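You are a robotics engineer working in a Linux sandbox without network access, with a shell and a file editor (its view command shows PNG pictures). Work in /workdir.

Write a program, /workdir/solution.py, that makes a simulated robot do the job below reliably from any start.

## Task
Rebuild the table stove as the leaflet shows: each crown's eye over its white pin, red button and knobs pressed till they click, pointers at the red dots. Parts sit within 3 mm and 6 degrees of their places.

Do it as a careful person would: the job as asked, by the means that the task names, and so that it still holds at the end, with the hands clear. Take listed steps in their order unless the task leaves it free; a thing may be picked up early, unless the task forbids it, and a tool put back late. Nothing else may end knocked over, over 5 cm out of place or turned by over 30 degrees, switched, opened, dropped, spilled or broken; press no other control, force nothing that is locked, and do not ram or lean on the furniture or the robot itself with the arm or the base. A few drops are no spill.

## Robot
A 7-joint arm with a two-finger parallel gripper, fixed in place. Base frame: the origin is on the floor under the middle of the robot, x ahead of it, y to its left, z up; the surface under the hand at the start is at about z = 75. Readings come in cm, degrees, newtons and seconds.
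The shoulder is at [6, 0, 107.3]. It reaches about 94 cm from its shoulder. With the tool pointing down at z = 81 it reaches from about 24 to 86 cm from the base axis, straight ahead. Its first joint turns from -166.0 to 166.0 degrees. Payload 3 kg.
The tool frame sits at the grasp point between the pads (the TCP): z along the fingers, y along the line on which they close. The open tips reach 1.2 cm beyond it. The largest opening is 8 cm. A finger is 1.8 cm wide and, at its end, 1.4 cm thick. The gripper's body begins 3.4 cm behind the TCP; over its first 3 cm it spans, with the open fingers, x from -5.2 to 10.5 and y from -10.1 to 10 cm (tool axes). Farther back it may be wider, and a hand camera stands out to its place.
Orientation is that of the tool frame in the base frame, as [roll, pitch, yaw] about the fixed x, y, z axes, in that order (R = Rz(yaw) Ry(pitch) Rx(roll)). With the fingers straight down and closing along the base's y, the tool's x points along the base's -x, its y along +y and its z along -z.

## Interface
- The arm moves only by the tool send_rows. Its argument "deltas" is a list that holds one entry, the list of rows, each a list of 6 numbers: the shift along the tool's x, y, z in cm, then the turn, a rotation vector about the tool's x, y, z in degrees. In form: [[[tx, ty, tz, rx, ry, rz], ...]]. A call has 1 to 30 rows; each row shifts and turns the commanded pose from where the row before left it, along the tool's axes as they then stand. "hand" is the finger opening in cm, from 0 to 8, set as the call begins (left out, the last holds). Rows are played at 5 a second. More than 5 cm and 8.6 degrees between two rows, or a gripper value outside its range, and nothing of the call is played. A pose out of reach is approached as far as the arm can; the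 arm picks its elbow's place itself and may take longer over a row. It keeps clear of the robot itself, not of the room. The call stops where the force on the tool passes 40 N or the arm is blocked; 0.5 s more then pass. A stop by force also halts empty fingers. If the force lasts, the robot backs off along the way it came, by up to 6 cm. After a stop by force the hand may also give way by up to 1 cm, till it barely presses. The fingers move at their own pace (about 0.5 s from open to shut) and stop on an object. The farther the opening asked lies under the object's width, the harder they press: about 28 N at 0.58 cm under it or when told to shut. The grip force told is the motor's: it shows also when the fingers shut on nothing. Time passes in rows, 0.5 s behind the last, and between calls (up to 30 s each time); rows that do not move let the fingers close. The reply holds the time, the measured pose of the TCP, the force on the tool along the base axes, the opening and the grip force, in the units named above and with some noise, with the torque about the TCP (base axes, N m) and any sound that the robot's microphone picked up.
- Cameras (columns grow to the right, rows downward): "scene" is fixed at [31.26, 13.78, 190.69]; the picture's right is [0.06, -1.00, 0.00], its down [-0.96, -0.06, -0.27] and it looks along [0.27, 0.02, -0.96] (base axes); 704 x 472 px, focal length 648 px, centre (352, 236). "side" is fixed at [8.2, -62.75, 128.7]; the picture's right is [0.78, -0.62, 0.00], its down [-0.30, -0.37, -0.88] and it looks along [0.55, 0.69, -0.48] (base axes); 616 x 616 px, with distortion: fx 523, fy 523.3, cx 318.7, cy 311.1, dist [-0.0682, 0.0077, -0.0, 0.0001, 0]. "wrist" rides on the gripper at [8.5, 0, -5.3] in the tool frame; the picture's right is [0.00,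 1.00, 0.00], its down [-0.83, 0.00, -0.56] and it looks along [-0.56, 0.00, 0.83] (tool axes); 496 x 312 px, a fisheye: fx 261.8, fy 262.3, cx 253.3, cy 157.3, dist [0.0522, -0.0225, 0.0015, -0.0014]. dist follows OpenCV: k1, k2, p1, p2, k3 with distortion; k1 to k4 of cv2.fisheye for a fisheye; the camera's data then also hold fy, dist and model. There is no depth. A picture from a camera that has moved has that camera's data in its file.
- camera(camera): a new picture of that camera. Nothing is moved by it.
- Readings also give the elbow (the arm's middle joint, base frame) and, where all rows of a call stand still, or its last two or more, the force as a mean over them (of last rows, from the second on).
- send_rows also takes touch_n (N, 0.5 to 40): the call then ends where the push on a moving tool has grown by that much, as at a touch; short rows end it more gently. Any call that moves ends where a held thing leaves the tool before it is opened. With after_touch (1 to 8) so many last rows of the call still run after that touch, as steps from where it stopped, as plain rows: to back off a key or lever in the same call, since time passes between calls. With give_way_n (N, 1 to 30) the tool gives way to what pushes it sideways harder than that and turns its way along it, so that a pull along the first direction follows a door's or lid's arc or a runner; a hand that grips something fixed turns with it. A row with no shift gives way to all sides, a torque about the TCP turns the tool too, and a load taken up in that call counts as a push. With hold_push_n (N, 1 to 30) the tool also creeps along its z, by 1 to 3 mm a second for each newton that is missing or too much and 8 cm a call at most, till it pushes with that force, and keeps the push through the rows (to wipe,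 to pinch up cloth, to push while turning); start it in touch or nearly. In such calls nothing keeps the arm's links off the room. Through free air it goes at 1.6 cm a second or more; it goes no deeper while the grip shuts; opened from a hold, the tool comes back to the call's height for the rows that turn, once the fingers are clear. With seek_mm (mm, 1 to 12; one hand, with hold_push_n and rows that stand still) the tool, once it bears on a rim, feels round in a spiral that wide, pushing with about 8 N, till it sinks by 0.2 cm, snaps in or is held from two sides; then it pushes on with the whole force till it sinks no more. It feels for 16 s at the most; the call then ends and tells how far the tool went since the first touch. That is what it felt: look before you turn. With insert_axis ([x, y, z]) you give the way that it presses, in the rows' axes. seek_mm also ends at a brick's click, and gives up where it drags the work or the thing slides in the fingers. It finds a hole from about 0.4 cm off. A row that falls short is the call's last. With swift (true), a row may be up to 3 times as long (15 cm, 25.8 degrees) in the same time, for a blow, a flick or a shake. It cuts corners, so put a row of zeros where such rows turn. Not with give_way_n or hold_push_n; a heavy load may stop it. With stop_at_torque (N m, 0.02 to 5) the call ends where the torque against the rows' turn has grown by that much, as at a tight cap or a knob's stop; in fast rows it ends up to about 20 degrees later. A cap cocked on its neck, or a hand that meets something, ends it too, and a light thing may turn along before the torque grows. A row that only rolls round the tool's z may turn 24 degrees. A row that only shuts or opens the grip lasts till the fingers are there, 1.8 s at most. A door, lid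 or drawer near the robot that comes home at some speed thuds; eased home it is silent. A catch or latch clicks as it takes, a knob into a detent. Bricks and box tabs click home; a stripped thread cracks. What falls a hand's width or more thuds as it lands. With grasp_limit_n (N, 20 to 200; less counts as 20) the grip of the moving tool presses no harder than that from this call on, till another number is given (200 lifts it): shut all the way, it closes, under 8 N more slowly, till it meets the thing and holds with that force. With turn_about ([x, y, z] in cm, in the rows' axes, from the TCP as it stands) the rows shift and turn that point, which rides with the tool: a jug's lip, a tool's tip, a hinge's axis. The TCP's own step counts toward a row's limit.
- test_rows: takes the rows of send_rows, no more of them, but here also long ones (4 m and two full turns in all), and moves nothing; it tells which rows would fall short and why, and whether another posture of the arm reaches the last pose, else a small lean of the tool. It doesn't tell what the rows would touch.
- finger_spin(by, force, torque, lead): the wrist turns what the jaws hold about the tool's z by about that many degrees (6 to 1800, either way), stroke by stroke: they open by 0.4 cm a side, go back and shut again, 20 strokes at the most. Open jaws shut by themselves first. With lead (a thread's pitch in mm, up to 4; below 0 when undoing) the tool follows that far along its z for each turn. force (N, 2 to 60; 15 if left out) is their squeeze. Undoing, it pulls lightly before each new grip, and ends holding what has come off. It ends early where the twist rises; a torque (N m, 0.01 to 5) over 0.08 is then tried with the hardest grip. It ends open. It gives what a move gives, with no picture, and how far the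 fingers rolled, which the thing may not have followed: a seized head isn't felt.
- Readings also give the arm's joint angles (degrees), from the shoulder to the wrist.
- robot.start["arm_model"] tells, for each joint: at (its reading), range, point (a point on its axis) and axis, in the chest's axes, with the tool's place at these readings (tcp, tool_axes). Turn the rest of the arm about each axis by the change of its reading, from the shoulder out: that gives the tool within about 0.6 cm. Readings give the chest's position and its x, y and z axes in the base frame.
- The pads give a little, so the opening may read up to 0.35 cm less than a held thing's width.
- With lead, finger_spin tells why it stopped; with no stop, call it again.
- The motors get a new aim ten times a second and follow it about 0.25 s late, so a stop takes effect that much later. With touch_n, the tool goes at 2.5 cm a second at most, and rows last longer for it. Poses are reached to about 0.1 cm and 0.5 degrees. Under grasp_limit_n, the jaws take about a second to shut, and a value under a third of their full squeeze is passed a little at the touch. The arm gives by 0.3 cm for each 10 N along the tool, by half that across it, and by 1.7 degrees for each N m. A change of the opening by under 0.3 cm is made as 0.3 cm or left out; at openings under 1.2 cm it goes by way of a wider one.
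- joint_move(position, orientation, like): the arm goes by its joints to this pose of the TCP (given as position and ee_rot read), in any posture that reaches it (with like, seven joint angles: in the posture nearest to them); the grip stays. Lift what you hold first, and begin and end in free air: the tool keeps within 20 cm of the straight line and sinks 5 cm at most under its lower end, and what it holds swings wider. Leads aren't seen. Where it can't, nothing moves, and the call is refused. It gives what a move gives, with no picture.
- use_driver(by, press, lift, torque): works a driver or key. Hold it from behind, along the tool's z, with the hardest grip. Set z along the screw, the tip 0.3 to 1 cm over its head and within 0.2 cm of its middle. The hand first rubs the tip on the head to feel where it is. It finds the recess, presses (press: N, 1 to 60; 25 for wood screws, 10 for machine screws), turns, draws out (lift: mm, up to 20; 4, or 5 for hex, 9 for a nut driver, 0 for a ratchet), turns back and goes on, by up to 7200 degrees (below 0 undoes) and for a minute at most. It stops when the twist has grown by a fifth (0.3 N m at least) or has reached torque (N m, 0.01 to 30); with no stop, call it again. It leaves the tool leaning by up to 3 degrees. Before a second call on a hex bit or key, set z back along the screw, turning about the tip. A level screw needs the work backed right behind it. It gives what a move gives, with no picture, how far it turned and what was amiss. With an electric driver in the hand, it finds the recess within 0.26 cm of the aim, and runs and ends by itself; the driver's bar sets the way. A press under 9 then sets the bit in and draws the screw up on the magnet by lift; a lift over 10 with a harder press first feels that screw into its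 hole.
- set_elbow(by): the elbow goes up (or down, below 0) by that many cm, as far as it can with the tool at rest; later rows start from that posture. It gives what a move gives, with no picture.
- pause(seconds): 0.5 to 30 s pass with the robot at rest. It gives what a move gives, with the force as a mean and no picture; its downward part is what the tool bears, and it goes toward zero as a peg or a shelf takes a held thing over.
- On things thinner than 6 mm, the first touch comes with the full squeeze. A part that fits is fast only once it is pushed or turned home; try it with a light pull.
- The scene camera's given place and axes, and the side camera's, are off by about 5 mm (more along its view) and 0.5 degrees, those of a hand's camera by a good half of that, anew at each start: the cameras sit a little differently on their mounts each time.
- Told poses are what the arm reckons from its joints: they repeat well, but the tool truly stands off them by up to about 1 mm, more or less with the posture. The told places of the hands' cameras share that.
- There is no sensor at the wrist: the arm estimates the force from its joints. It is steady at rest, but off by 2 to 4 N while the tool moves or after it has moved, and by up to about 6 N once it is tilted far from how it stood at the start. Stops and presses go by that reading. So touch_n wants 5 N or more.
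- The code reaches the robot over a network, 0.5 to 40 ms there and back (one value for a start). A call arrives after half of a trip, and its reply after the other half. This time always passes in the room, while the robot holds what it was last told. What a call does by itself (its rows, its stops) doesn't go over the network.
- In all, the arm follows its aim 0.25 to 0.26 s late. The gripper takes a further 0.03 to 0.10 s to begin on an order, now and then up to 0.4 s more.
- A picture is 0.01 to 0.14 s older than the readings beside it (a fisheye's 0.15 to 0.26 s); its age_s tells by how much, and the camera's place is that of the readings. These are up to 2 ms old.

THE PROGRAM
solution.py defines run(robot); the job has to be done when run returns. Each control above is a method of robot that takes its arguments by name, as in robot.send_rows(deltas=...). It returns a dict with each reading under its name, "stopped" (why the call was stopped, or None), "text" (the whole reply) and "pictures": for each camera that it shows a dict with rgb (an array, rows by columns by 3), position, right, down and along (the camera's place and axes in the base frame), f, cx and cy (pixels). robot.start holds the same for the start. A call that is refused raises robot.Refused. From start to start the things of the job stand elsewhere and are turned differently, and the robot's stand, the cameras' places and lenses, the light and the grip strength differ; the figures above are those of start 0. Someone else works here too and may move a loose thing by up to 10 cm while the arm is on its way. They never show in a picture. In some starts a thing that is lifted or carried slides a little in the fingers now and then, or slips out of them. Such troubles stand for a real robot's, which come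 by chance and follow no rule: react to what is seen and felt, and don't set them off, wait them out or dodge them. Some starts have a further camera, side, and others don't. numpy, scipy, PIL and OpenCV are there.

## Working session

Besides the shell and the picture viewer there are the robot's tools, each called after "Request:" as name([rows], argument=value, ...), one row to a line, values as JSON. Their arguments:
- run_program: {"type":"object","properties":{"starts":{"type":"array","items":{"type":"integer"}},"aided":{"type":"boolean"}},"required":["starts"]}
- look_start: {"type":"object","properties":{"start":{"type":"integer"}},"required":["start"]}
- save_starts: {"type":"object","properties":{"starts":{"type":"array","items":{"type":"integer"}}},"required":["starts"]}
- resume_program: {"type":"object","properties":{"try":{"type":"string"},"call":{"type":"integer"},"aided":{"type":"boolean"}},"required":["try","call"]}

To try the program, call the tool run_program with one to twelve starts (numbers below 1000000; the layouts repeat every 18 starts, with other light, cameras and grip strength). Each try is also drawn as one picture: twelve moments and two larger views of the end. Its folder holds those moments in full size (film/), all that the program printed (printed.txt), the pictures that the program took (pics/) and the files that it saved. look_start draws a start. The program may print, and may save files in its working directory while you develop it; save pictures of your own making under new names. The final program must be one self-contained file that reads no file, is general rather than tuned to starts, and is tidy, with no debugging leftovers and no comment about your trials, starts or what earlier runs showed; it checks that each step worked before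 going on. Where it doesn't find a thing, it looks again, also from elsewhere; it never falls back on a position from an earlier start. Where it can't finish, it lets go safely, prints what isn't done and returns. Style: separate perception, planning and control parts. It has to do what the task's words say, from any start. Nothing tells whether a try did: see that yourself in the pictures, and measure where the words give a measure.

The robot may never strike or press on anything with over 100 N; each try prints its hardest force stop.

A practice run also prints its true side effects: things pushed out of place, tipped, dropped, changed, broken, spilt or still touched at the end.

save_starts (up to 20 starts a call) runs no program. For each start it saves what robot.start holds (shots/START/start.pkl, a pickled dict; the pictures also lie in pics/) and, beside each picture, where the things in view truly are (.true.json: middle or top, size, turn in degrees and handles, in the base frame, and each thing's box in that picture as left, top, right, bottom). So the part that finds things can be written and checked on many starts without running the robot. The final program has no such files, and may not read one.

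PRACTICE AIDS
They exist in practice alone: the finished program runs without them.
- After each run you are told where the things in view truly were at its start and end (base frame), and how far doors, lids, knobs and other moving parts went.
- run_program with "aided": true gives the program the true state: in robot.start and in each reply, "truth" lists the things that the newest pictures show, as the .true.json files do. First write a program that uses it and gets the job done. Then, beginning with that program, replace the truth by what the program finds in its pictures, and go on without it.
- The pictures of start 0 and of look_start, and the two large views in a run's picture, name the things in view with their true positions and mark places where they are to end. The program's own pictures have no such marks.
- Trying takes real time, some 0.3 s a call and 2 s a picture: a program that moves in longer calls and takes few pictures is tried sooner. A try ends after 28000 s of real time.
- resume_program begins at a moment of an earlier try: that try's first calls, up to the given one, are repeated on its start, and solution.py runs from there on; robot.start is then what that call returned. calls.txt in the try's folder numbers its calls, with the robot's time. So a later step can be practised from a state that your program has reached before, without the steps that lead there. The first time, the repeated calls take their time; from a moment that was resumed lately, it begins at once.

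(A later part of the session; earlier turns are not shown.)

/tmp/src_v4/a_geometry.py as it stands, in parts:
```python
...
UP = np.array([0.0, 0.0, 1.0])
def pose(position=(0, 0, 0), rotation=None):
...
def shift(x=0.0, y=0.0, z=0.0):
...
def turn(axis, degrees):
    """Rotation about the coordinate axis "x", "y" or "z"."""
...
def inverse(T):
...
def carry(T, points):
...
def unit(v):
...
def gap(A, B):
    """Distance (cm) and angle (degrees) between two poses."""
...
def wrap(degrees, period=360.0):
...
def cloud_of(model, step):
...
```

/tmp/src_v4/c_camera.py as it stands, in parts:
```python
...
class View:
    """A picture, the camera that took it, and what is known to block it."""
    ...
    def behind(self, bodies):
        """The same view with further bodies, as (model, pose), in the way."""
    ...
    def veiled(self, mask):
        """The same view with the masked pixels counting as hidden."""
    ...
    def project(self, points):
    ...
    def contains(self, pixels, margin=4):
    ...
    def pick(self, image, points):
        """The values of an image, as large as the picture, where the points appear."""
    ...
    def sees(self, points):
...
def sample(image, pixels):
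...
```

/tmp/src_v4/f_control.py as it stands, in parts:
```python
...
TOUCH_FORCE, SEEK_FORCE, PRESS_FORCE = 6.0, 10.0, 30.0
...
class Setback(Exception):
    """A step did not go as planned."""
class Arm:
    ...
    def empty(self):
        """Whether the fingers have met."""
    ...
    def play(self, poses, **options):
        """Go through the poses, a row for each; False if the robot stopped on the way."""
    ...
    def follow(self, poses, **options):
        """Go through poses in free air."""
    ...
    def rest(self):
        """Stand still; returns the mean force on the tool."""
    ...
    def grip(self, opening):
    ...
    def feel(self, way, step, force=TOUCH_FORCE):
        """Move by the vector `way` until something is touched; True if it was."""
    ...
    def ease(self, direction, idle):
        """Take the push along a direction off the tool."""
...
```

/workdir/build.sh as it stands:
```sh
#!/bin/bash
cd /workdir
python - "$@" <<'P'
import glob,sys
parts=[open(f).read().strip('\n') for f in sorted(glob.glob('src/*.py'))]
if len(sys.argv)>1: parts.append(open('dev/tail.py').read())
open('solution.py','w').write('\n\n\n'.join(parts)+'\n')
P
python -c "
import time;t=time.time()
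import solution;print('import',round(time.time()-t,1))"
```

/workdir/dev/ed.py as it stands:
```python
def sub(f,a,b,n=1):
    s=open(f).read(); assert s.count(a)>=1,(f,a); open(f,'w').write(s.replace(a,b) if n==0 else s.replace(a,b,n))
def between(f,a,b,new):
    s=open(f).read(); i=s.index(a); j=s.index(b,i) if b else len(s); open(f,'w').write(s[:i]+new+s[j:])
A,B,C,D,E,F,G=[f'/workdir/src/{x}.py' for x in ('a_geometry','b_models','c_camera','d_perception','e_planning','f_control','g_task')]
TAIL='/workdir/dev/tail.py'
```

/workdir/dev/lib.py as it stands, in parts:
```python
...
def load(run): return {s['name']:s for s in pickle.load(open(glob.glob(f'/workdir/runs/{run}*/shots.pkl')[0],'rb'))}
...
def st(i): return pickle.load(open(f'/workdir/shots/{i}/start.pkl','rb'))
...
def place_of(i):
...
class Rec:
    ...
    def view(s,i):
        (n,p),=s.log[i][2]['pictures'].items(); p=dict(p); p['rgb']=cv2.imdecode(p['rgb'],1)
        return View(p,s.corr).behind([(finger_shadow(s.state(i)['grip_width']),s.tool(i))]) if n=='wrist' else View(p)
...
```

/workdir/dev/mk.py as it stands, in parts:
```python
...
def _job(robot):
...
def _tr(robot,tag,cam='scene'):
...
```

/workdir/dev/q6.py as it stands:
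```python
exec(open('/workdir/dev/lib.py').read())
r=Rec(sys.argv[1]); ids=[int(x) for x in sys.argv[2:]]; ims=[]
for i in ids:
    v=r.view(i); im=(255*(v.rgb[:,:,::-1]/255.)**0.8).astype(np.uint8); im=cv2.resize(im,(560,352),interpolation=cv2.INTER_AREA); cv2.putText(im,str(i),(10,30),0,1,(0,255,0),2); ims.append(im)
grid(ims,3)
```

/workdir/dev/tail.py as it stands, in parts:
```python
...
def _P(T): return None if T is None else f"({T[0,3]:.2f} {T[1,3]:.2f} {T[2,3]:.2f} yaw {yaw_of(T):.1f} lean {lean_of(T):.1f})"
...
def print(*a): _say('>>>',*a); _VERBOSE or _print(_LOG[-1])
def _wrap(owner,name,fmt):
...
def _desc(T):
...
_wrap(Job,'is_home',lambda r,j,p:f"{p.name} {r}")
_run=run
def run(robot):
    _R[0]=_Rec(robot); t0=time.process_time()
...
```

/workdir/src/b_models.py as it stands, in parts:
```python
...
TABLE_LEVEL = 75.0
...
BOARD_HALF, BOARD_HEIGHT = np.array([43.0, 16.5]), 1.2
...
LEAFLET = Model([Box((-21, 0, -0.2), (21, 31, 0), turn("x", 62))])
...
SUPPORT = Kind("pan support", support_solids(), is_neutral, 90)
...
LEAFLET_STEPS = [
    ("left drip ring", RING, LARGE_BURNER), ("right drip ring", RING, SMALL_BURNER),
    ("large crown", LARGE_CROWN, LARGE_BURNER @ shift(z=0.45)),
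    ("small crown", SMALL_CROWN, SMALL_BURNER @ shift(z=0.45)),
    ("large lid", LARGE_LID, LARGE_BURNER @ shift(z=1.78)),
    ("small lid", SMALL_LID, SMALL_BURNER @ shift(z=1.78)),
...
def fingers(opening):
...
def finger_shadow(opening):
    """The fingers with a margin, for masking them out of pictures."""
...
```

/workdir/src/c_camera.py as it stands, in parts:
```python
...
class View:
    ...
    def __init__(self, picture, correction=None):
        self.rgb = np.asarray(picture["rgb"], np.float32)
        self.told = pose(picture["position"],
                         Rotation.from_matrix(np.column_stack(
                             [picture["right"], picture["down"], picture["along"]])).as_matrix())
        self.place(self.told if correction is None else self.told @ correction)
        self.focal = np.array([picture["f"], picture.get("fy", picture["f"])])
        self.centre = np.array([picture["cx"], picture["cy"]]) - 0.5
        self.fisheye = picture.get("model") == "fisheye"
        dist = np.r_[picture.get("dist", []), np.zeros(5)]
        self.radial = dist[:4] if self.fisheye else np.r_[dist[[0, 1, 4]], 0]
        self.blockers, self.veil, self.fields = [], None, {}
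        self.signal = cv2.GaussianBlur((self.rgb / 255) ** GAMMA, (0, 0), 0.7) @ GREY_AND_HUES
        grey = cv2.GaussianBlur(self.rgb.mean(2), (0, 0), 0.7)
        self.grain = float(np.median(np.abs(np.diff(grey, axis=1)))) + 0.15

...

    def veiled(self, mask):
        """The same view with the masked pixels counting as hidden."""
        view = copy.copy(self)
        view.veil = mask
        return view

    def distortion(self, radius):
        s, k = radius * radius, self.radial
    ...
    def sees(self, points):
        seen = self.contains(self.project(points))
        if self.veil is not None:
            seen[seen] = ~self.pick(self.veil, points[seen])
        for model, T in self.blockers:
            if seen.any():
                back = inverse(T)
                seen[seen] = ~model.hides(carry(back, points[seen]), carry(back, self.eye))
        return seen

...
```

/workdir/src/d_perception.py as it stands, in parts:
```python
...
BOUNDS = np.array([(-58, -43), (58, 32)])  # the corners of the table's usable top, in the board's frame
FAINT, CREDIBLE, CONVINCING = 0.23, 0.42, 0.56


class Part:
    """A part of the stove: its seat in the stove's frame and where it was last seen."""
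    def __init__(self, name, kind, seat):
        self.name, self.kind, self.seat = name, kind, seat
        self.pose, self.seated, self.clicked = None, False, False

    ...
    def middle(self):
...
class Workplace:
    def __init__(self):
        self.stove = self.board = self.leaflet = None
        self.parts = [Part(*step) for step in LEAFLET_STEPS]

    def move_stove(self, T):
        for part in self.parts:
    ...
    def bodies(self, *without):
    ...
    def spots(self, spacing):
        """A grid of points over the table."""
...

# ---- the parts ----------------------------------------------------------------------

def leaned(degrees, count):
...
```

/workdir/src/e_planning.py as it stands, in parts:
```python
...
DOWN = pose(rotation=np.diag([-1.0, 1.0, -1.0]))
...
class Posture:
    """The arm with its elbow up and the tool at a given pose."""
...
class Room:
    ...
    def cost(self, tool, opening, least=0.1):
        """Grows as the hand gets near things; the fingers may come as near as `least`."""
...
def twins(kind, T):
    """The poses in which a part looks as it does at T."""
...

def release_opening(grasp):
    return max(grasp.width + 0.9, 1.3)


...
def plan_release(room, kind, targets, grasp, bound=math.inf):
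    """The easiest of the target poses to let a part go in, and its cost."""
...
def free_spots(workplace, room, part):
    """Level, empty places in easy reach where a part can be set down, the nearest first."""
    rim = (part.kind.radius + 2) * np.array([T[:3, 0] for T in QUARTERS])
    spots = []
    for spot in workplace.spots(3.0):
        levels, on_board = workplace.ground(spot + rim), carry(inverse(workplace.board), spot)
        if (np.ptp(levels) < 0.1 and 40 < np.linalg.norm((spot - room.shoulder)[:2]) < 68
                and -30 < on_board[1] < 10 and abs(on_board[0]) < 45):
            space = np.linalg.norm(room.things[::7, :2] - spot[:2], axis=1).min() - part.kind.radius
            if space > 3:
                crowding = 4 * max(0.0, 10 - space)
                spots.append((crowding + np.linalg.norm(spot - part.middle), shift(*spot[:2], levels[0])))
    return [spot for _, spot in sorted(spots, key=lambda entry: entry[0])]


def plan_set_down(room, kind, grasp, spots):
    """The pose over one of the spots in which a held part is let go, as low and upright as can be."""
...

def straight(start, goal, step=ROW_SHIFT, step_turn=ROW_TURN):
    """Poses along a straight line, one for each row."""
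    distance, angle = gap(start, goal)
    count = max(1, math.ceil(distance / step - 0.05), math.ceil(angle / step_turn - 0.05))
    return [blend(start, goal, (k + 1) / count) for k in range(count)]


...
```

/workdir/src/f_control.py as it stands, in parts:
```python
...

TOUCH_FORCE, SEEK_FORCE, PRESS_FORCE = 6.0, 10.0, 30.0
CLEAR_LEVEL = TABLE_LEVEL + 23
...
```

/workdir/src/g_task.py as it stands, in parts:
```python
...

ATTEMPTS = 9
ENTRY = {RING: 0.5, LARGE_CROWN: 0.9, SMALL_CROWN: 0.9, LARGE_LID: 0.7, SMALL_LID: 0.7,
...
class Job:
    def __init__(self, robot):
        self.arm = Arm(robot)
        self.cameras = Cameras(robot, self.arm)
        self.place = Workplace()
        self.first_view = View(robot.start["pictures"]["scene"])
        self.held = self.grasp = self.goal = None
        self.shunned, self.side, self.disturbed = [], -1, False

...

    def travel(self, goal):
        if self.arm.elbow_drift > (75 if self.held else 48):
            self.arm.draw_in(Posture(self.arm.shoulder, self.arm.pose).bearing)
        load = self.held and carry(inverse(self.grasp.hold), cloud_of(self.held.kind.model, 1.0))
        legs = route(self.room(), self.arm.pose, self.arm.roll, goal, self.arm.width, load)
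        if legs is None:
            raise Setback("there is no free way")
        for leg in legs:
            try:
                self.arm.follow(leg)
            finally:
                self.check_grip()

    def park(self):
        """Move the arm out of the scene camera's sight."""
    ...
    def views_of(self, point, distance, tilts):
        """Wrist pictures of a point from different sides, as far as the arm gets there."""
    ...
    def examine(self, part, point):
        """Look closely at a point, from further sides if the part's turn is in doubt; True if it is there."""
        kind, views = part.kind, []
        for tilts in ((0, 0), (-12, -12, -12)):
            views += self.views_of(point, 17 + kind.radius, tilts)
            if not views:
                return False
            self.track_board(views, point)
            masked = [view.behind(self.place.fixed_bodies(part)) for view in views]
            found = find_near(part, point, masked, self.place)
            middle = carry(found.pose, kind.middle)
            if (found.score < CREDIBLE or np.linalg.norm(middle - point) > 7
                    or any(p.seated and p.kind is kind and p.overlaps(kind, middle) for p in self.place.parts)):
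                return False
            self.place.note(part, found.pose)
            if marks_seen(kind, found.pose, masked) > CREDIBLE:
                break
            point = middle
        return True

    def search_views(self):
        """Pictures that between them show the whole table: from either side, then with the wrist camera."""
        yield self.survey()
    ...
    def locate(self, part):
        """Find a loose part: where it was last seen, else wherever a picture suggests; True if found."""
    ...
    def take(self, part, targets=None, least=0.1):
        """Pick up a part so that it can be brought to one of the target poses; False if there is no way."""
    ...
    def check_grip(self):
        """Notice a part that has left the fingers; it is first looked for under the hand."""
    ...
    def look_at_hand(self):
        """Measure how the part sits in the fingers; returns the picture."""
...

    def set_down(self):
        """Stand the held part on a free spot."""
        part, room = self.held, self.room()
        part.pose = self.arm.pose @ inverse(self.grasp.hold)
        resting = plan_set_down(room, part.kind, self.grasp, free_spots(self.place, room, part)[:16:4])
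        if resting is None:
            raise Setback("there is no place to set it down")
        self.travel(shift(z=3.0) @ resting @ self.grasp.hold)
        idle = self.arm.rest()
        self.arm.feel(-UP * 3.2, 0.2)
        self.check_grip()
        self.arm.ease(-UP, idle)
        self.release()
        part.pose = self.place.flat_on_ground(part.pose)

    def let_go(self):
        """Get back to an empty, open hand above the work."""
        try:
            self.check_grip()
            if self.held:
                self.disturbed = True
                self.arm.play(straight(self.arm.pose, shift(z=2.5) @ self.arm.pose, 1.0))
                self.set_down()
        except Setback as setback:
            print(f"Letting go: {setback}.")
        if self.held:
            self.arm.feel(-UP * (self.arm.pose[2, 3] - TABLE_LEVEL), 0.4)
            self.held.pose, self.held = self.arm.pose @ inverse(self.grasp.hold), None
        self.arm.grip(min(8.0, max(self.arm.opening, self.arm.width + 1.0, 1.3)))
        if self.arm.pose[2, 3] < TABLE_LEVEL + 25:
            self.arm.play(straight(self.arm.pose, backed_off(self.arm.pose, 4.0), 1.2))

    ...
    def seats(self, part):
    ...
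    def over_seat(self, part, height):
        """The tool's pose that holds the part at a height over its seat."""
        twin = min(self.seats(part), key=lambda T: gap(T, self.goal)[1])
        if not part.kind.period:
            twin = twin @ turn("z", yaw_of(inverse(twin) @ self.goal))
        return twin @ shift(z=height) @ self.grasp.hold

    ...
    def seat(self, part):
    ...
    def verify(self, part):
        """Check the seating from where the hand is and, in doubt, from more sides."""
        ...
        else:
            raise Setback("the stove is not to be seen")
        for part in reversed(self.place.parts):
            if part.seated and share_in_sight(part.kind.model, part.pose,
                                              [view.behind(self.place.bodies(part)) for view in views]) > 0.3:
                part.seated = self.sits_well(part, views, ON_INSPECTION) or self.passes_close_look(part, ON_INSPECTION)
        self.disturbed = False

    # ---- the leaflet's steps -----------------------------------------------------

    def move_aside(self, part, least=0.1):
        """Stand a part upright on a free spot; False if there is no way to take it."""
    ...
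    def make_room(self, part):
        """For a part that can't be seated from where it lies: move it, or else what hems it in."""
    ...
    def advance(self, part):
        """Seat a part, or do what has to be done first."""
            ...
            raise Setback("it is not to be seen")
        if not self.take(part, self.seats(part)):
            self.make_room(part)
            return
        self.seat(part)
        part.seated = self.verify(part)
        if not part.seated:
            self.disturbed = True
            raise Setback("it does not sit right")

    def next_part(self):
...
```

```bash
cd /workdir && export OMP_NUM_THREADS=1 OPENBLAS_NUM_THREADS=1 && cp -r src /tmp/src_v5 && python - <<'P'
exec(open('/workdir/dev/ed.py').read())
sub(D,'''# ---- the parts ----------------------------------------------------------------------
''','''def find_cloth(view, workplace, point, within):
    """The points covered by the cloth nearest to a point: a large patch, vivid but not of the wood's hue."""
    xs, ys = (np.arange(low, high + 4 * (k == 1), CLOTH_CELL) for k, (low, high) in enumerate(BOUNDS.T))
    grid = carry(workplace.board, np.stack(np.broadcast_arrays(xs, ys[:, None], 0.5), axis=-1))
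    view = view.behind([(LEAFLET, workplace.leaflet), *workplace.bodies()])
    colours = sample(cv2.GaussianBlur(view.rgb / 255, (0, 0), 1.2), view.project(grid))
    hue, saturation, value = cv2.split(cv2.cvtColor(colours, cv2.COLOR_RGB2HSV))
    vivid = (saturation > 0.25) & (value > 0.15) & view.sees(grid.reshape(-1, 3)).reshape(hue.shape)
    if not vivid.any():
        return None
    off_wood = np.abs(wrap(hue - np.median(hue[vivid])))
    share = cv2.GaussianBlur(np.float32(vivid & (off_wood > 7) & (off_wood < 70)), (0, 0), 1 / CLOTH_CELL)
    count, labels = cv2.connectedComponents(np.uint8(share > 0.35))
    found = [grid[labels == k] for k in range(1, count) if (labels == k).sum() * CLOTH_CELL ** 2 > 35]
    nearest = min(found, key=lambda cloth: distance_to(cloth, point), default=None)
    return nearest if found and distance_to(nearest, point) < within else None


def distance_to(points, point):
    """The level distance from a point to the nearest of some others."""
    return np.linalg.norm((points - point)[:, :2], axis=1).min()


# ---- the parts ----------------------------------------------------------------------
''')
sub(D,'''FAINT, CREDIBLE, CONVINCING = 0.23, 0.42, 0.56
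''','''FAINT, CREDIBLE, CONVINCING = 0.23, 0.42, 0.56
CLOTH_CELL = 0.5
''')
sub(C,'''    def veiled(self, mask):
        """The same view with the masked pixels counting as hidden."""
        view = copy.copy(self)
        view.veil = mask
        return view

''','')
sub(C,'''        if self.veil is not None:
            seen[seen] = ~self.pick(self.veil, points[seen])
''','')
sub(C,'self.blockers, self.veil, self.fields = [], None, {}','self.blockers, self.fields = [], {}')
P
cat > dev/c1.py <<'P'
exec(open('/workdir/dev/lib.py').read())
ims=[]
for i in range(18):
    s=st(i); v=View(s['pictures']['scene']); w=place_of(i); im=(255*(v.rgb[:,:,::-1]/255.)**0.8).astype(np.uint8).copy()
    out=[]
    for p in w.parts:
        if p.kind is SUPPORT and p.pose is not None:
            t=time.time(); c=find_cloth(v,w,p.middle,30); t=time.time()-t
            if c is not None:
                m=np.zeros(im.shape[:2],np.uint8); px=np.round(v.project(c)).astype(int); ok=v.contains(px,0); m[px[ok,1],px[ok,0]]=1; m=cv2.dilate(m,np.ones((4,4)))
                cv2.drawContours(im,cv2.findContours(m,cv2.RETR_LIST,cv2.CHAIN_APPROX_NONE)[0],-1,(0,255,0),2)
                out.append(f"{np.round(c.mean(0)[:2],1)} area {len(c)/4:.0f} gap {distance_to(c,p.middle)-7.25:.1f}")
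    print(i,out,round(t,2))
    im=cv2.resize(im,(470,315),interpolation=cv2.INTER_AREA); cv2.putText(im,str(i),(10,30),0,1,(0,255,0),2); ims.append(im)
grid(ims,4)
P
python dev/c1.py
```

```text
0 ['[ 91.4 -20.1] area 246 gap 7.1', '[90.3 61.1] area 390 gap 1.2'] 0.06
1 ['[91.7 61.3] area 385 gap 3.0', '[ 93.4 -20.1] area 245 gap -0.5'] 0.05
2 ['[96.2 56.4] area 390 gap 2.0', '[ 97.  -24.8] area 234 gap -2.8'] 0.05
3 ['[ 35.1 100.8] area 387 gap 2.5', '[93.3 44.4] area 249 gap 2.4'] 0.06
4 ['[ 95.3 -24.1] area 250 gap 6.0', '[94.5 56.3] area 388 gap 0.4'] 0.05
5 ['[91.5 61.7] area 393 gap 2.5', '[ 91.5 -19.5] area 250 gap 0.5'] 0.04
6 ['[ 92.  -29.6] area 253 gap 2.0', '[91.4 51.8] area 394 gap 2.2'] 0.05
7 ['[89.9 52.6] area 346 gap -5.0', '[ 91.6 -29.2] area 246 gap 0.7'] 0.05
8 ['[96.2 56.8] area 396 gap 2.0', '[ 97.2 -24.4] area 250 gap 0.5'] 0.05
9 ['[85.5 52.9] area 41 gap 2.5', '[ 92.3 -19.5] area 245 gap 5.7'] 0.05
10 ['[95.5 56.3] area 389 gap 1.5', '[ 96.1 -24.5] area 242 gap 3.6'] 0.06
11 ['[ 34.9 102.4] area 390 gap 3.2', '[93.1 45.1] area 240 gap 0.9'] 0.06
12 ['[90.4 62.8] area 390 gap 1.5', '[ 91.2 -17.5] area 250 gap 3.9'] 0.05
13 ['[89.5 60.8] area 378 gap 0.9', '[ 90.9 -19.5] area 242 gap 1.4'] 0.05
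14 ['[90.5 51.3] area 337 gap 2.9', '[ 92.7 -29.1] area 248 gap 3.1'] 0.05
15 ['[89.3 61. ] area 404 gap 0.4', '[ 90.1 -19.5] area 248 gap -3.3'] 0.06
16 ['[89.4 56.1] area 385 gap 0.6', '[ 91.  -24.3] area 248 gap 1.7'] 0.05
17 ['[91.3 62.6] area 396 gap 2.1', '[ 92.4 -18.9] area 245 gap 2.1'] 0.06
```

View /workdir/v/a.png

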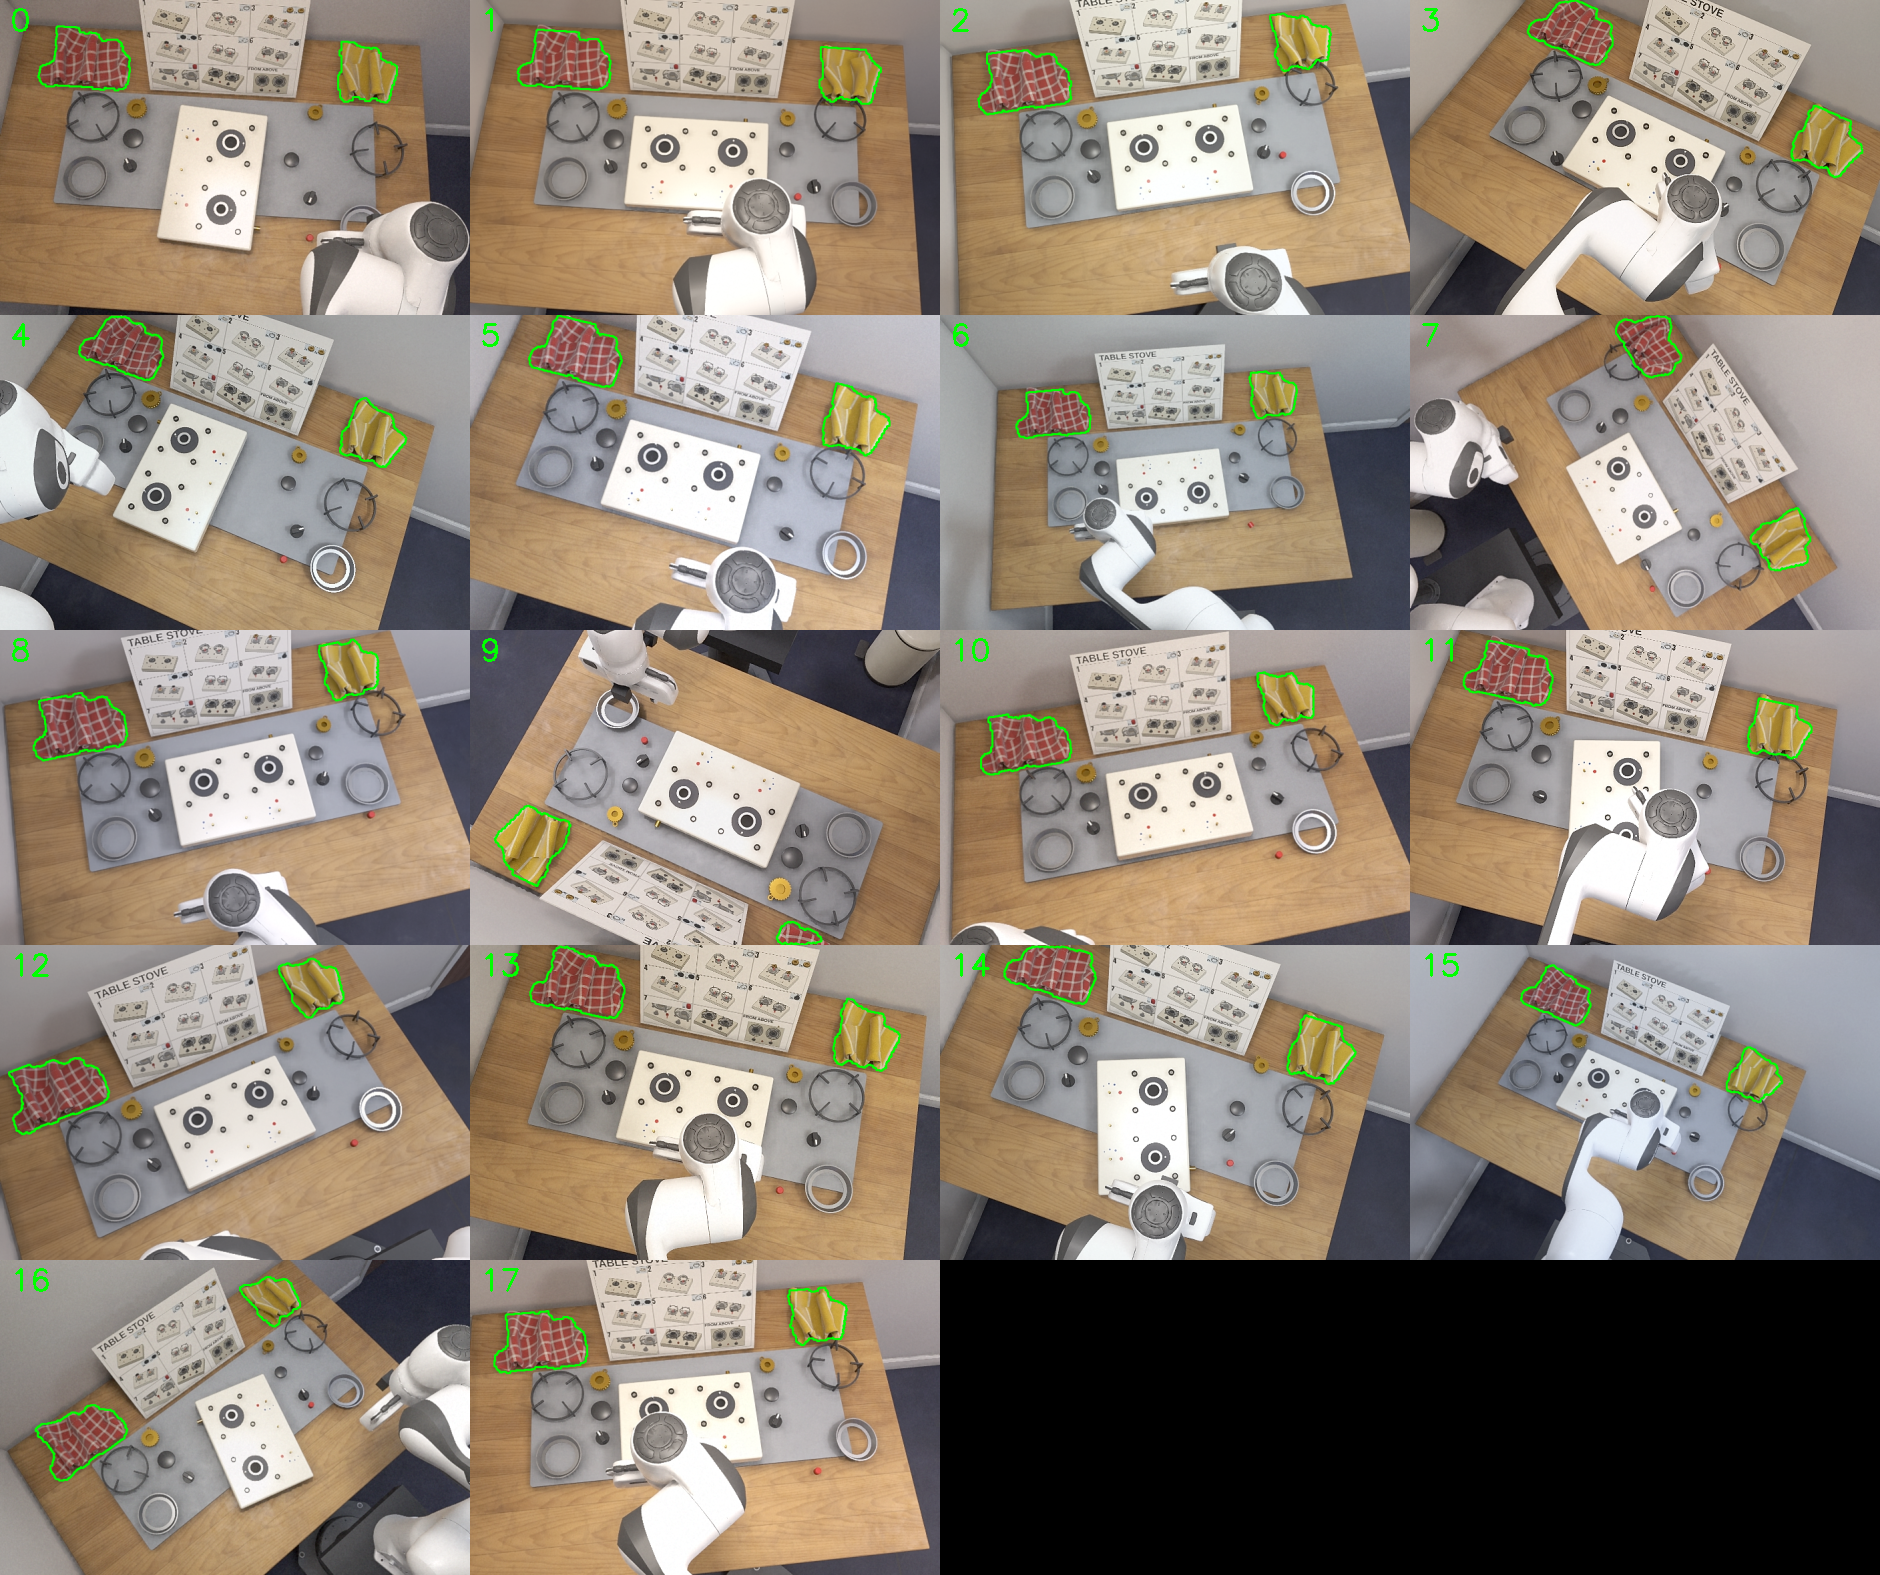

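```bash
cd /workdir && export OMP_NUM_THREADS=1 OPENBLAS_NUM_THREADS=1 && cat > dev/c2.py <<'P'
exec(open('/workdir/dev/lib.py').read())
S=pickle.load(open('dev/supviews.pkl','rb'))
for name,side,T,corr,pics in S:
    i=int(name.split('start')[1]); w=place_of(i%18); out=[]
    for p in w.parts: p.pose=None
    w.parts[6].pose=T
    for pic,tool in pics:
        pic=dict(pic)
        if pic['rgb'].ndim<3: pic['rgb']=cv2.imdecode(pic['rgb'],1)
        v=View(pic,corr).behind([(finger_shadow(8.0),tool)]); m=carry(T,SUPPORT.middle)
        c=find_cloth(v,w,m,14)
        out.append('none' if c is None else f"a{len(c)/4:.0f} gap {distance_to(c,m)-7.25:.1f}")
    print(name,side,out)
P
python dev/c2.py
```

```text
022_start3 left ['a389 gap 2.0', 'a361 gap 2.2']
022_start3 right ['a194 gap 2.0', 'a202 gap 2.0']
022_start4 left ['none', 'none']
022_start4 right ['a386 gap 1.8', 'a452 gap 1.9']
022_start5 left ['a386 gap 1.8', 'a317 gap 3.5']
022_start5 right ['a188 gap 1.4', 'a126 gap 1.0']
022_start6 left ['a180 gap 1.6', 'a172 gap 1.5']
022_start6 right ['a340 gap 2.2', 'a324 gap 2.2']
022_start8 left ['a368 gap 2.0', 'a275 gap 3.4']
022_start8 right ['a194 gap 0.7', 'a235 gap 0.8']
022_start9 left ['a176 gap 4.7', 'a188 gap 4.2']
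023_start10 left ['a406 gap 1.6', 'a337 gap 3.5']
023_start10 right ['a230 gap 4.2', 'a204 gap 3.6']
023_start11 left ['a395 gap 1.7', 'a364 gap 2.3']
023_start11 right ['a229 gap 0.6', 'a226 gap 0.7']
023_start12 left ['a350 gap 2.0', 'a260 gap 3.8']
023_start12 right ['a138 gap 5.4', 'a150 gap 4.4']
023_start4 left ['none', 'none']
023_start4 right ['a384 gap 2.0', 'a445 gap 1.9']
023_start6 left ['a204 gap 1.4', 'a222 gap 1.5']
023_start9 left ['a380 gap 2.1', 'a460 gap 2.5']
023_start9 right ['a157 gap 4.7', 'a190 gap 4.2']
028_start10 left ['a390 gap 1.9', 'a450 gap 2.1']
028_start10 right ['a173 gap 4.1', 'a194 gap 4.0']
028_start12 left ['a347 gap 2.0', 'a258 gap 3.9']
028_start12 right ['a157 gap 4.4', 'a152 gap 4.4']
028_start14 left ['a378 gap 1.6', 'a417 gap 2.6']
028_start14 right ['a196 gap 1.8', 'a207 gap 1.8']
028_start16 left ['a355 gap 2.2', 'a388 gap 2.2']
028_start16 right ['a218 gap 2.0', 'a196 gap 3.1']
028_start17 left ['a394 gap 2.0', 'a456 gap 2.5']
028_start17 right ['a196 gap 1.0', 'a210 gap 1.4']
028_start6 left ['a236 gap 1.5', 'a253 gap 2.1']
028_start6 right ['a366 gap 1.7', 'a395 gap 2.7']
029_start15 left ['a359 gap 2.0', 'a449 gap 2.3']
029_start15 right ['a208 gap -1.8', 'a220 gap -1.1']
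029_start2 left ['a393 gap 3.5', 'a369 gap 4.5']
029_start2 right ['a194 gap -2.8', 'a234 gap -2.4']
029_start7 left ['a325 gap -4.1', 'a380 gap -3.3']
029_start7 left ['a76 gap 5.9', 'a52 gap 5.9']
011_start1 right ['a208 gap -2.0', 'a222 gap -3.2']
```

```bash
cd /workdir && export OMP_NUM_THREADS=1 OPENBLAS_NUM_THREADS=1 && python - <<'P'
exec(open('/workdir/dev/ed.py').read())
sub(D,'self.pose, self.seated, self.clicked = None, False, False','self.pose, self.seated, self.clicked, self.on_cloth = None, False, False, False')
sub(D,'''        self.parts = [Part(*step) for step in LEAFLET_STEPS]
''','''        self.parts = [Part(*step) for step in LEAFLET_STEPS]
        self.reserved = np.empty((0, 3))  # points on which nothing is to be set down
''')
sub(E,'''    spots = []
    for spot in workplace.spots(3.0):''','''    taken, spots = np.vstack([room.things[::7], workplace.reserved]), []
    for spot in workplace.spots(3.0):''')
sub(E,'space = np.linalg.norm(room.things[::7, :2] - spot[:2], axis=1).min() - part.kind.radius','space = distance_to(taken, spot) - part.kind.radius')
sub(E,'''def straight(start, goal''','''def anchorage(board, home):
    """Where a support stands on the table with two posts at the board's front edge, facing a cloth's home."""
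    x = np.clip(carry(inverse(board), home)[0], 9 - BOARD_HALF[0], BOARD_HALF[0] - 9)
    return board @ shift(x, -BOARD_HALF[1] - 6.1, -BOARD_HEIGHT)


def lane_between(workplace, start, end):
    """The points of the table that a cloth sweeps on its way."""
    line = np.linspace(start, end, 30)
    return np.array([spot for spot in workplace.spots(2.0) if distance_to(line, spot) < 10.5])


def plan_pinch(board, anchor, cloth):
    """Where to pinch a cloth that trails from an anchored support, and how far to wind it round the fingers.

    The winding runs the way round that nudges the support away from the board's corner.
    """
    x, y, _ = carry(inverse(anchor), cloth).T
    beyond = min(SUPPORT.radius + 7, np.percentile(y, 65))
    winding = math.copysign(160, carry(inverse(board), anchor[:3, 3])[0])
    place = anchor @ shift(np.median(x[np.abs(y - beyond) < 2]), beyond, BOARD_HEIGHT + 1.2)
    return place @ turn("z", 90 + max(winding, 0)) @ DOWN, winding


def plan_cloth_release(room, start, home):
    """The tool's pose, on the way from a start to a cloth's home, that is nearest to that home."""
    for point in np.linspace(home, start, 40):
        outward = math.degrees(math.atan2(*(point - room.shoulder)[1::-1]))
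        for lean in range(0, 61, 6):
            tool = shift(*point[:2], TABLE_LEVEL + 4.5) @ turn("z", outward + 180) @ turn("y", lean) @ DOWN
            if Posture(room.shoulder, tool).cost + room.cost(tool, 4.0) < math.inf:
                return tool
    return None


def rake_stroke(workplace, cloth, home):
    """The poses of a support that pushes a cloth home, two posts ahead and dipped to the ground."""
    way = (home - cloth.mean(0)) * [1, 1, 0]
    behind = np.percentile((cloth - cloth.mean(0)) @ unit(way), 3) - 5
    facing = turn("z", math.degrees(math.atan2(way[1], way[0]))) @ turn("y", 7)
    poses = []
    for distance in np.arange(behind - 4, behind + np.linalg.norm(way) + 1.5, 0.7):
        T = pose(cloth.mean(0) + unit(way) * distance) @ facing
        points = carry(T, SUPPORT.cloud)
        ground = np.max([workplace.ground(points + unit(way) * ahead) for ahead in (-1, 0, 1)], axis=0)
        poses.append(shift(z=0.25 + (ground - points[:, 2]).max()) @ T)
    return poses


def straight(start, goal''')
sub(G,'ATTEMPTS = 9','ATTEMPTS = 12')
sub(G,'self.held = self.grasp = self.goal = None','self.held = self.grasp = self.goal = self.cloth_home = None')
sub(G,'''    def travel(self, goal):
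''','''    def travel(self, goal, load=None):
''')
sub(G,'''        load = self.held and carry(inverse(self.grasp.hold), cloud_of(self.held.kind.model, 1.0))
''','''        if self.held:
            load = carry(inverse(self.grasp.hold), cloud_of(self.held.kind.model, 1.0))
''')
sub(G,'''            point = middle
        return True
''','''            point = middle
        part.on_cloth = kind is SUPPORT and any(
            find_cloth(view, self.place, part.middle, kind.radius + 0.3) is not None for view in views)
        return True
''')
between(G,'    def set_down(self):','        self.travel(shift(z=3.0) @ resting','''    def set_down(self, resting=None):
        """Stand the held part in the given pose, or else on a free spot."""
        part, room = self.held, self.room()
        part.pose = self.arm.pose @ inverse(self.grasp.hold)
        if resting is None:
            resting = plan_set_down(room, part.kind, self.grasp, free_spots(self.place, room, part)[:16:4])
        if resting is None:
            raise Setback("there is no place to set it down")
''')
sub(G,'''    # ---- the leaflet's steps ---''','''    # ---- a cloth that clings to a pan support --------------------------------------

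    def look_at_cloth(self, point):
        """The points covered by the cloth near a point, from a picture that has it in the middle."""
        cloth = None
        for tilt in (12, 0, 24):
            for view in self.views_of(point, 48, (tilt,)):
                cloth = find_cloth(view, self.place, point, 35)
            if cloth is not None:
                if np.linalg.norm(cloth.mean(0) - point) < 7:
                    break
                point = cloth.mean(0)
        if cloth is None:
            raise Setback("the cloth is not to be seen")
        return cloth

    def untangle(self, part):
        """The next step in freeing a support: clear a lane, hook it on the board's edge, or pull the cloth off."""
        cloth = self.look_at_cloth(part.middle)
        if self.cloth_home is None:
            self.cloth_home = cloth.mean(0)
        anchor = anchorage(self.place.board, self.cloth_home)
        self.place.reserved = lane = lane_between(self.place, anchor[:3, 3], self.cloth_home)
        for other in self.place.parts:
            if (other is not part and not other.seated and other.pose is not None
                    and distance_to(lane, other.middle) < other.kind.radius + 1 and self.locate(other)):
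                self.move_aside(other)
        distance, angle = gap(part.pose, nearest_twin(SUPPORT, anchor, part.pose))
        if distance < 3 and angle < 15:
            self.pull_cloth_off(anchor, cloth)
        elif self.take(part):
            self.look_at_hand()
            self.set_down(nearest_twin(SUPPORT, anchor, part.pose))
        else:
            raise Setback("no grasp is in reach")

    def pull_cloth_off(self, anchor, cloth):
        """Pinch the cloth, wind it round the fingers, pull it off the anchored support and take it home."""
        arm, (pinch, winding) = self.arm, plan_pinch(self.place.board, anchor, cloth)
        arm.grip(6.0)
        self.travel(shift(z=6) @ pinch)
        idle = arm.rest()
        arm.feel(-UP * 6.5, 0.3, TOUCH_FORCE + 1)
        arm.ease(-UP, idle)
        arm.grip(0.0)
        if arm.empty:
            raise Setback("the fingers did not close on the cloth")
        start = shift(z=0.4) @ arm.pose
        pull = [pose(anchor[:3, 1] * far) @ start @ turn("z", np.interp(far, (2, 8), (0, winding)))
                for far in np.arange(0, 19, 0.3)]
        if not arm.play(pull, touch_n=TEAR_FORCE) or arm.empty:
            raise Setback("the cloth does not come off")
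        goal = plan_cloth_release(self.room(), arm.pose[:3, 3], self.cloth_home)
        if goal is not None:
            self.travel(goal, np.zeros((1, 3)))
        arm.grip(4.0)
        arm.follow(straight(arm.pose, shift(z=8) @ arm.pose, 2.0))

    def put_cloth_back(self, part):
        """Push the freed cloth the rest of its way home, with the support as a rake."""
        for _ in range(4):
            self.place.reserved = cloth = self.look_at_cloth(self.cloth_home)
            if np.linalg.norm(cloth.mean(0) - self.cloth_home) < 2.5:
                break
            stroke = rake_stroke(self.place, cloth, self.cloth_home)
            if not (self.locate(part) and self.rake(part, stroke)):
                break
        self.cloth_home = None

    def rake(self, part, stroke):
        """Take the support along a stroke and set it down; False if the arm can't."""
        for last in range(len(stroke), len(stroke) // 2, -2):
            if self.take(part, twins(SUPPORT, stroke[last - 1])):
                break
        else:
            return False
        self.look_at_hand()
        _, goal = plan_release(self.room(), SUPPORT, twins(SUPPORT, stroke[last - 1]), self.grasp)
        if goal is not None:
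            tools = [T @ inverse(stroke[last - 1]) @ goal @ self.grasp.hold for T in stroke[:last]]
            self.travel(tools[0])
            self.arm.play(tools, touch_n=2 * TOUCH_FORCE)
            self.arm.follow(straight(self.arm.pose, shift(z=1.5) @ tools[0], 1.2))
            self.check_grip()
        self.set_down()
        return True

    # ---- the leaflet's steps ---''')
sub(G,'''        if not self.take(part, self.seats(part)):
            self.make_room(part)
            return
        self.seat(part)
        part.seated = self.verify(part)
        if not part.seated:
            self.disturbed = True
            raise Setback("it does not sit right")
''','''        if part.on_cloth:
            self.untangle(part)
        elif self.cloth_home is not None and part.kind is SUPPORT:
            self.put_cloth_back(part)
        elif self.take(part, self.seats(part)):
            self.seat(part)
            part.seated = self.verify(part)
            if not part.seated:
                self.disturbed = True
                raise Setback("it does not sit right")
        else:
            self.make_room(part)
''')
sub(G,'twin = min(self.seats(part), key=lambda T: gap(T, self.goal)[1])','twin = nearest_twin(part.kind, self.place.stove @ part.seat, self.goal)')
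sub(E,'''def release_opening''','''def nearest_twin(kind, T, other):
    return min(twins(kind, T), key=lambda twin: gap(twin, other)[1])


def release_opening''')
sub(F,'TOUCH_FORCE, SEEK_FORCE, PRESS_FORCE = 6.0, 10.0, 30.0','TOUCH_FORCE, SEEK_FORCE, TEAR_FORCE, PRESS_FORCE = 6.0, 10.0, 24.0, 30.0')
sub(TAIL,"_run=run\n","""_wrap(Job,'look_at_cloth',lambda r,j,p:f"{np.round(r.mean(0),1)} area {len(r)/4:.0f} home {j.cloth_home if j.cloth_home is None else np.round(j.cloth_home,1)}")
_wrap(None,'plan_pinch',lambda r,*a:f"{_P(r[0])} {_desc(r[0])} {r[1]}")
_wrap(None,'plan_cloth_release',lambda r,*a:f"{_P(r)} {_desc(r)}")
_wrap(None,'rake_stroke',lambda r,*a:f"{_P(r[0])} -> {_P(r[-1])}")
_run=run
""")
P
cat > dev/x3.py <<'P'
def _run(robot):
    j=_job(robot); part=j.next_part(); _tr(robot,'start')
    for n in range(8):
        if not part.on_cloth and j.cloth_home is None and n: break
        try: j.advance(part)
        except Setback as e: print(e); j.let_go()
        _tr(robot,f'step {n}')
    j.park(); _tr(robot,'end')
P
python dev/mk.py dev/x3.py 029_start15@269 029_start2@386 029_start7@253
```

```text
(no output)
```

Request:
resume_program(try="029_start15", call=269, aided=true)

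```text
start 15: the program ran to its end; ended at 914 s after 296 calls; force stops 0; side effects: linen napkin was pushed out of place; picture: runs/034_start15/film.png
truly, at the start (base frame, cm): cream table stove middle [62.7, 21.0, 80.0], turned -90.0 degrees; steel drip ring middle [56.5, 56.0, 76.9], turned -90.0 degrees; large brass crown middle [77.4, 44.4, 77.2], turned -115.0 degrees; large black burner lid middle [68.2, 44.6, 76.9], turned -90.0 degrees; round pan support middle [73.5, 56.2, 78.5], turned -100.0 degrees; steel drip ring middle [48.5, -18.9, 76.6], turned -17.0 degrees; small brass crown middle [77.4, -2.4, 77.2], turned -65.0 degrees; small black burner lid middle [68.2, -2.6, 76.9], turned -90.0 degrees; round pan support middle [77.8, -22.6, 78.0], turned -68.0 degrees; black stove knob middle [60.5, 44.6, 77.4], turned -60.0 degrees; black stove knob middle [61.5, -9.2, 77.4], turned 6.0 degrees; red spark button middle [53.5, -4.9, 77.1], turned -132.0 degrees; grey stove board middle [65.7, 21.0, 75.6], turned -90.0 degrees
truly, at the end (base frame, cm): cream table stove middle [64.9, 21.4, 80.0], turned -87.0 degrees; steel drip ring middle [66.8, 30.3, 82.4], turned -158.0 degrees; large brass crown middle [67.3, 30.3, 83.2], turned -87.0 degrees; large black burner lid middle [66.8, 30.2, 84.3], turned -82.0 degrees; round pan support middle [66.8, 30.3, 84.0], turned 3.0 degrees; steel drip ring middle [67.7, 12.7, 82.4], turned 21.0 degrees; small brass crown middle [68.2, 12.7, 83.2], turned -87.0 degrees; small black burner lid middle [67.6, 12.7, 84.3], turned -138.0 degrees; round pan support middle [46.5, -24.3, 77.4], turned -116.0 degrees; black stove knob middle [61.5, 44.9, 77.4], turned -57.0 degrees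; black stove knob middle [75.6, -1.8, 77.4], turned 3.0 degrees; red spark button middle [39.1, 23.8, 75.9], turned -40.0 degrees
state 029_start15@269
#1 start [('round ', [77.8, -22.6, 78.0], -68.0, 7), ('grey s', [65.7, 21.0, 75.6], -90.0, 0)]
#86 step 0 [('round ', [43.1, -13.2, 77.4], -90.0, 1), ('yellow', [56.9, -17.0, 77.0], None, None)]
#116 step 1 [('round ', [60.0, -19.3, 78.0], -44.0, 7), ('yellow', [85.3, -20.3, 76.4], None, None)]
#293 step 2 [('round ', [46.5, -24.3, 77.4], -116.0, 0), ('yellow', [85.4, -20.3, 76.3], None, None)]
#296 end [('round ', [46.5, -24.3, 77.4], -116.0, 0)]
```

```bash
cd /workdir && export OMP_NUM_THREADS=1 OPENBLAS_NUM_THREADS=1 && grep -v "  fit in\|  identify\|  refit\|turn in" runs/034_start15/log.txt | cut -c1-200; python dev/q6.py 034_start15 86 $(python - <<'P'
exec(open('/workdir/dev/lib.py').read())
r=Rec('034_start15'); print(*r.pics(87,135)[-8:])
P
)
```

```text
#7 t396 examine right pan support at [ 78.2 -22.6  77.2] -> True (77.81 -22.37 75.76 yaw 22.5 lean 7.0)
#7 t396 is_home right pan support False
#13 t403 look_at_cloth [ 92.2 -19.9  76.7] area 242 home None
#22 t414 examine right knob at [61.6 -9.3 76.6] -> True (61.58 -9.24 76.25 yaw 6.4 lean 0.0)
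#22 t414 plan_grasp right knob cost 0.0 [-0.00 -0.13 2.74 | 4.7 -4.7 89.9] head 96 lean 6 reach 48.9 bend 30 roll -117
#32 t428 plan_set_down (72.26 -2.70 76.20 yaw 0.0 lean 0.0) head 90 lean 6 reach 58.2 bend 39 roll -101
#36 t435    ! stopped in row 16: the force on the tool changed by as much  None [72.29, -2.78, 79.27] [0.0, -1.8, 1.7] 1.22 
#49 t450 examine red button at [53.6 -5.  77.1] -> True (53.59 -4.94 76.22 yaw -12.7 lean 0.0)
#49 t450 plan_grasp red button cost 0.2 [0.25 0.00 1.77 | 0.0 12.0 0.0] head -63 lean 12 reach 42.8 bend 29 roll 37
#60 t466 plan_set_down (39.21 23.92 75.00 yaw 30.0 lean 0.0) head 30 lean 12 reach 37.8 bend 27 roll 3
#64 t476    ! stopped in row 16: the force on the tool changed by as much  None [39.44, 23.95, 76.88] [-0.2, -2.6, 0.1] 1.68 
#66 t479 plan_grasp right pan support cost 0.0 [4.63 4.63 3.95 | 0.0 0.0 45.0] head -112 lean 7 reach 68.5 bend 61 roll 86
#78 t498 find_in_hand score 0.76 change [-0.03 0.01 -0.03 | 0.3 0.3 0.4] width 0.69
#83 t510    ! stopped in row 16: the force on the tool changed by as much  None [38.46, -17.79, 79.17] [-1.2, -1.1, -1.9] 0.69 
#85 t513 advance ==== right pan support False
#95 t528 examine right pan support at [ 43.1 -13.1  77. ] -> True (43.21 -13.16 75.17 yaw 179.8 lean 0.9)
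#95 t528 is_home right pan support False
#101 t536 look_at_cloth [ 58.7 -17.3  76.7] area 297 home [ 92.2 -19.9  76.7]
#101 t536 plan_pinch (57.51 -18.19 77.38 yaw -39.1 lean 180.0) head 160 lean 0 reach 46.7 bend 23 roll -180 160.0
#106 t549    ! stopped in row 21: the force on the tool changed by as much  None [57.65, -18.12, 77.68] [0.6, -0.7, 1.4] 5.98 
#110 t569 plan_cloth_release (91.81 -19.82 79.50 yaw 167.0 lean 144.0) head 167 lean 36 reach 70.7 bend 19 roll -180
#115 t580 advance ==== right pan support False
#124 t590 examine right pan support at [ 43.2 -13.2  77.2] -> False (43.21 -13.16 75.17 yaw 179.8 lean 0.9)
#126 t599 find_stove 0.66 (64.14 21.45 81.41 yaw -86.8 lean 0.8)
#130 t610 draw_in 28 [27.4, -30.4, 3.8, 141.3, 1.9, 69.1, 91.6]
#133 t614 take_stock right pan support (60.24 -19.15 76.03 yaw 46.7 lean 6.4); left knob (61.45 44.92 76.20 yaw -61.2 lean 0.4); right knob (75.73 -1.81 76.20 yaw 3.3 lean 0.2); red button (39.10 23.7
#133 t614 candidates right pan support [[60.1, -19.3, 78.0], [88.4, 54.2, 77.1]]
#139 t630 examine right pan support at [ 60.1 -19.3  78. ] -> True (60.29 -19.13 75.75 yaw 46.5 lean 6.8)
#139 t630 is_home right pan support False
#145 t639 look_at_cloth [ 84.8 -21.1  76.7] area 282 home [ 92.2 -19.9  76.7]
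#145 t639 rake_stroke (61.97 -25.02 77.09 yaw 9.7 lean 7.0) -> (74.39 -22.91 77.09 yaw 9.7 lean 7.0)
#151 t646 examine right pan support at [ 60.1 -19.3  77.8] -> True (60.28 -19.15 75.74 yaw 46.6 lean 6.8)
#151 t646 plan_grasp right pan support cost 0.0 [4.63 4.63 3.95 | 0.0 0.0 45.0] head 2 lean 7 reach 54.2 bend 32 roll -30
#163 t664 find_in_hand score 0.80 change [0.02 0.06 0.07 | 0.1 0.2 -0.0] width 0.69
#168 t681 plan_set_down (46.98 -24.25 75.00 yaw -75.0 lean 0.0) head -30 lean 0 reach 46.1 bend 24 roll -0
#173 t692    ! stopped in row 16: the force on the tool changed by as much  None [52.66, -27.48, 78.98] [2.5, -0.2, -1.3] 0.69 
#183 t704 look_at_cloth [ 84.9 -21.   76.7] area 260 home [ 92.2 -19.9  76.7]
#183 t704 rake_stroke (62.44 -24.33 77.09 yaw 8.5 lean 7.0) -> (74.90 -22.46 77.09 yaw 8.5 lean 7.0)
#188 t711 draw_in -31 [-31.5, -30.1, -3.2, 141.1, -1.6, 68.7, 6.0]
#191 t715 examine right pan support at [ 47.  -24.2  77. ] -> True (46.86 -24.60 75.11 yaw -71.5 lean 0.1)
#191 t715 plan_grasp right pan support cost 0.0 [4.66 4.66 4.02 | -2.4 5.7 45.0] head -27 lean 6 reach 48.2 bend 34 roll -3
#203 t733 find_in_hand score 0.70 change [0.06 0.00 0.05 | 0.1 0.4 -0.1] width 0.69
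#208 t750 plan_set_down (46.97 -24.17 75.00 yaw -120.0 lean 0.0) head -75 lean 6 reach 46.1 bend 30 roll 32
#213 t763    ! stopped in row 16: the force on the tool changed by as much  None [48.65, -30.36, 79.09] [-1.0, -0.6, 0.7] 0.69 
#223 t776 look_at_cloth [ 85.1 -20.8  76.7] area 254 home [ 92.2 -19.9  76.7]
#223 t776 rake_stroke (62.91 -23.62 77.09 yaw 7.3 lean 7.0) -> (75.41 -22.02 77.09 yaw 7.3 lean 7.0)
#229 t784 examine right pan support at [ 47. -24.  77.] -> True (46.52 -24.20 75.11 yaw -115.8 lean 0.1)
#229 t784 plan_grasp right pan support cost 0.0 [4.66 4.66 4.02 | -2.4 5.7 45.0] head -71 lean 6 reach 46.0 bend 30 roll 29
#241 t802 find_in_hand score 0.80 change [-0.06 -0.01 0.02 | -0.0 0.2 -0.2] width 0.69
#246 t821 plan_set_down (46.97 -24.19 75.00 yaw -120.0 lean 0.0) head -75 lean 6 reach 46.1 bend 30 roll 32
#251 t834    ! stopped in row 16: the force on the tool changed by as much  None [48.7, -30.56, 79.12] [0.0, 0.5, -1.1] 0.69 
#261 t846 look_at_cloth [ 85.1 -20.8  76.7] area 254 home [ 92.2 -19.9  76.7]
#261 t846 rake_stroke (62.96 -23.63 77.09 yaw 7.3 lean 7.0) -> (75.45 -22.02 77.09 yaw 7.3 lean 7.0)
#267 t854 examine right pan support at [ 47.  -24.1  77. ] -> True (46.55 -24.31 75.13 yaw -115.7 lean 0.1)
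#267 t854 plan_grasp right pan support cost 0.0 [4.66 4.66 4.02 | -2.4 5.7 45.0] head -71 lean 6 reach 46.1 bend 31 roll 29
#270 t861 draw_in -35 [-35.1, -29.7, -4.6, 140.7, -2.3, 68.8, -65.8]
#280 t875 find_in_hand score 0.77 change [0.02 0.03 0.05 | 0.2 0.4 0.3] width 0.69
#285 t894 plan_set_down (46.96 -24.18 75.00 yaw -120.0 lean 0.0) head -75 lean 6 reach 46.1 bend 31 roll 32
#290 t907    ! stopped in row 16: the force on the tool changed by as much  None [48.69, -30.5, 79.06] [0.4, 0.2, -1.6] 0.69 
#292 t910 advance ==== right pan support False
#296 t914 cpu 42
```

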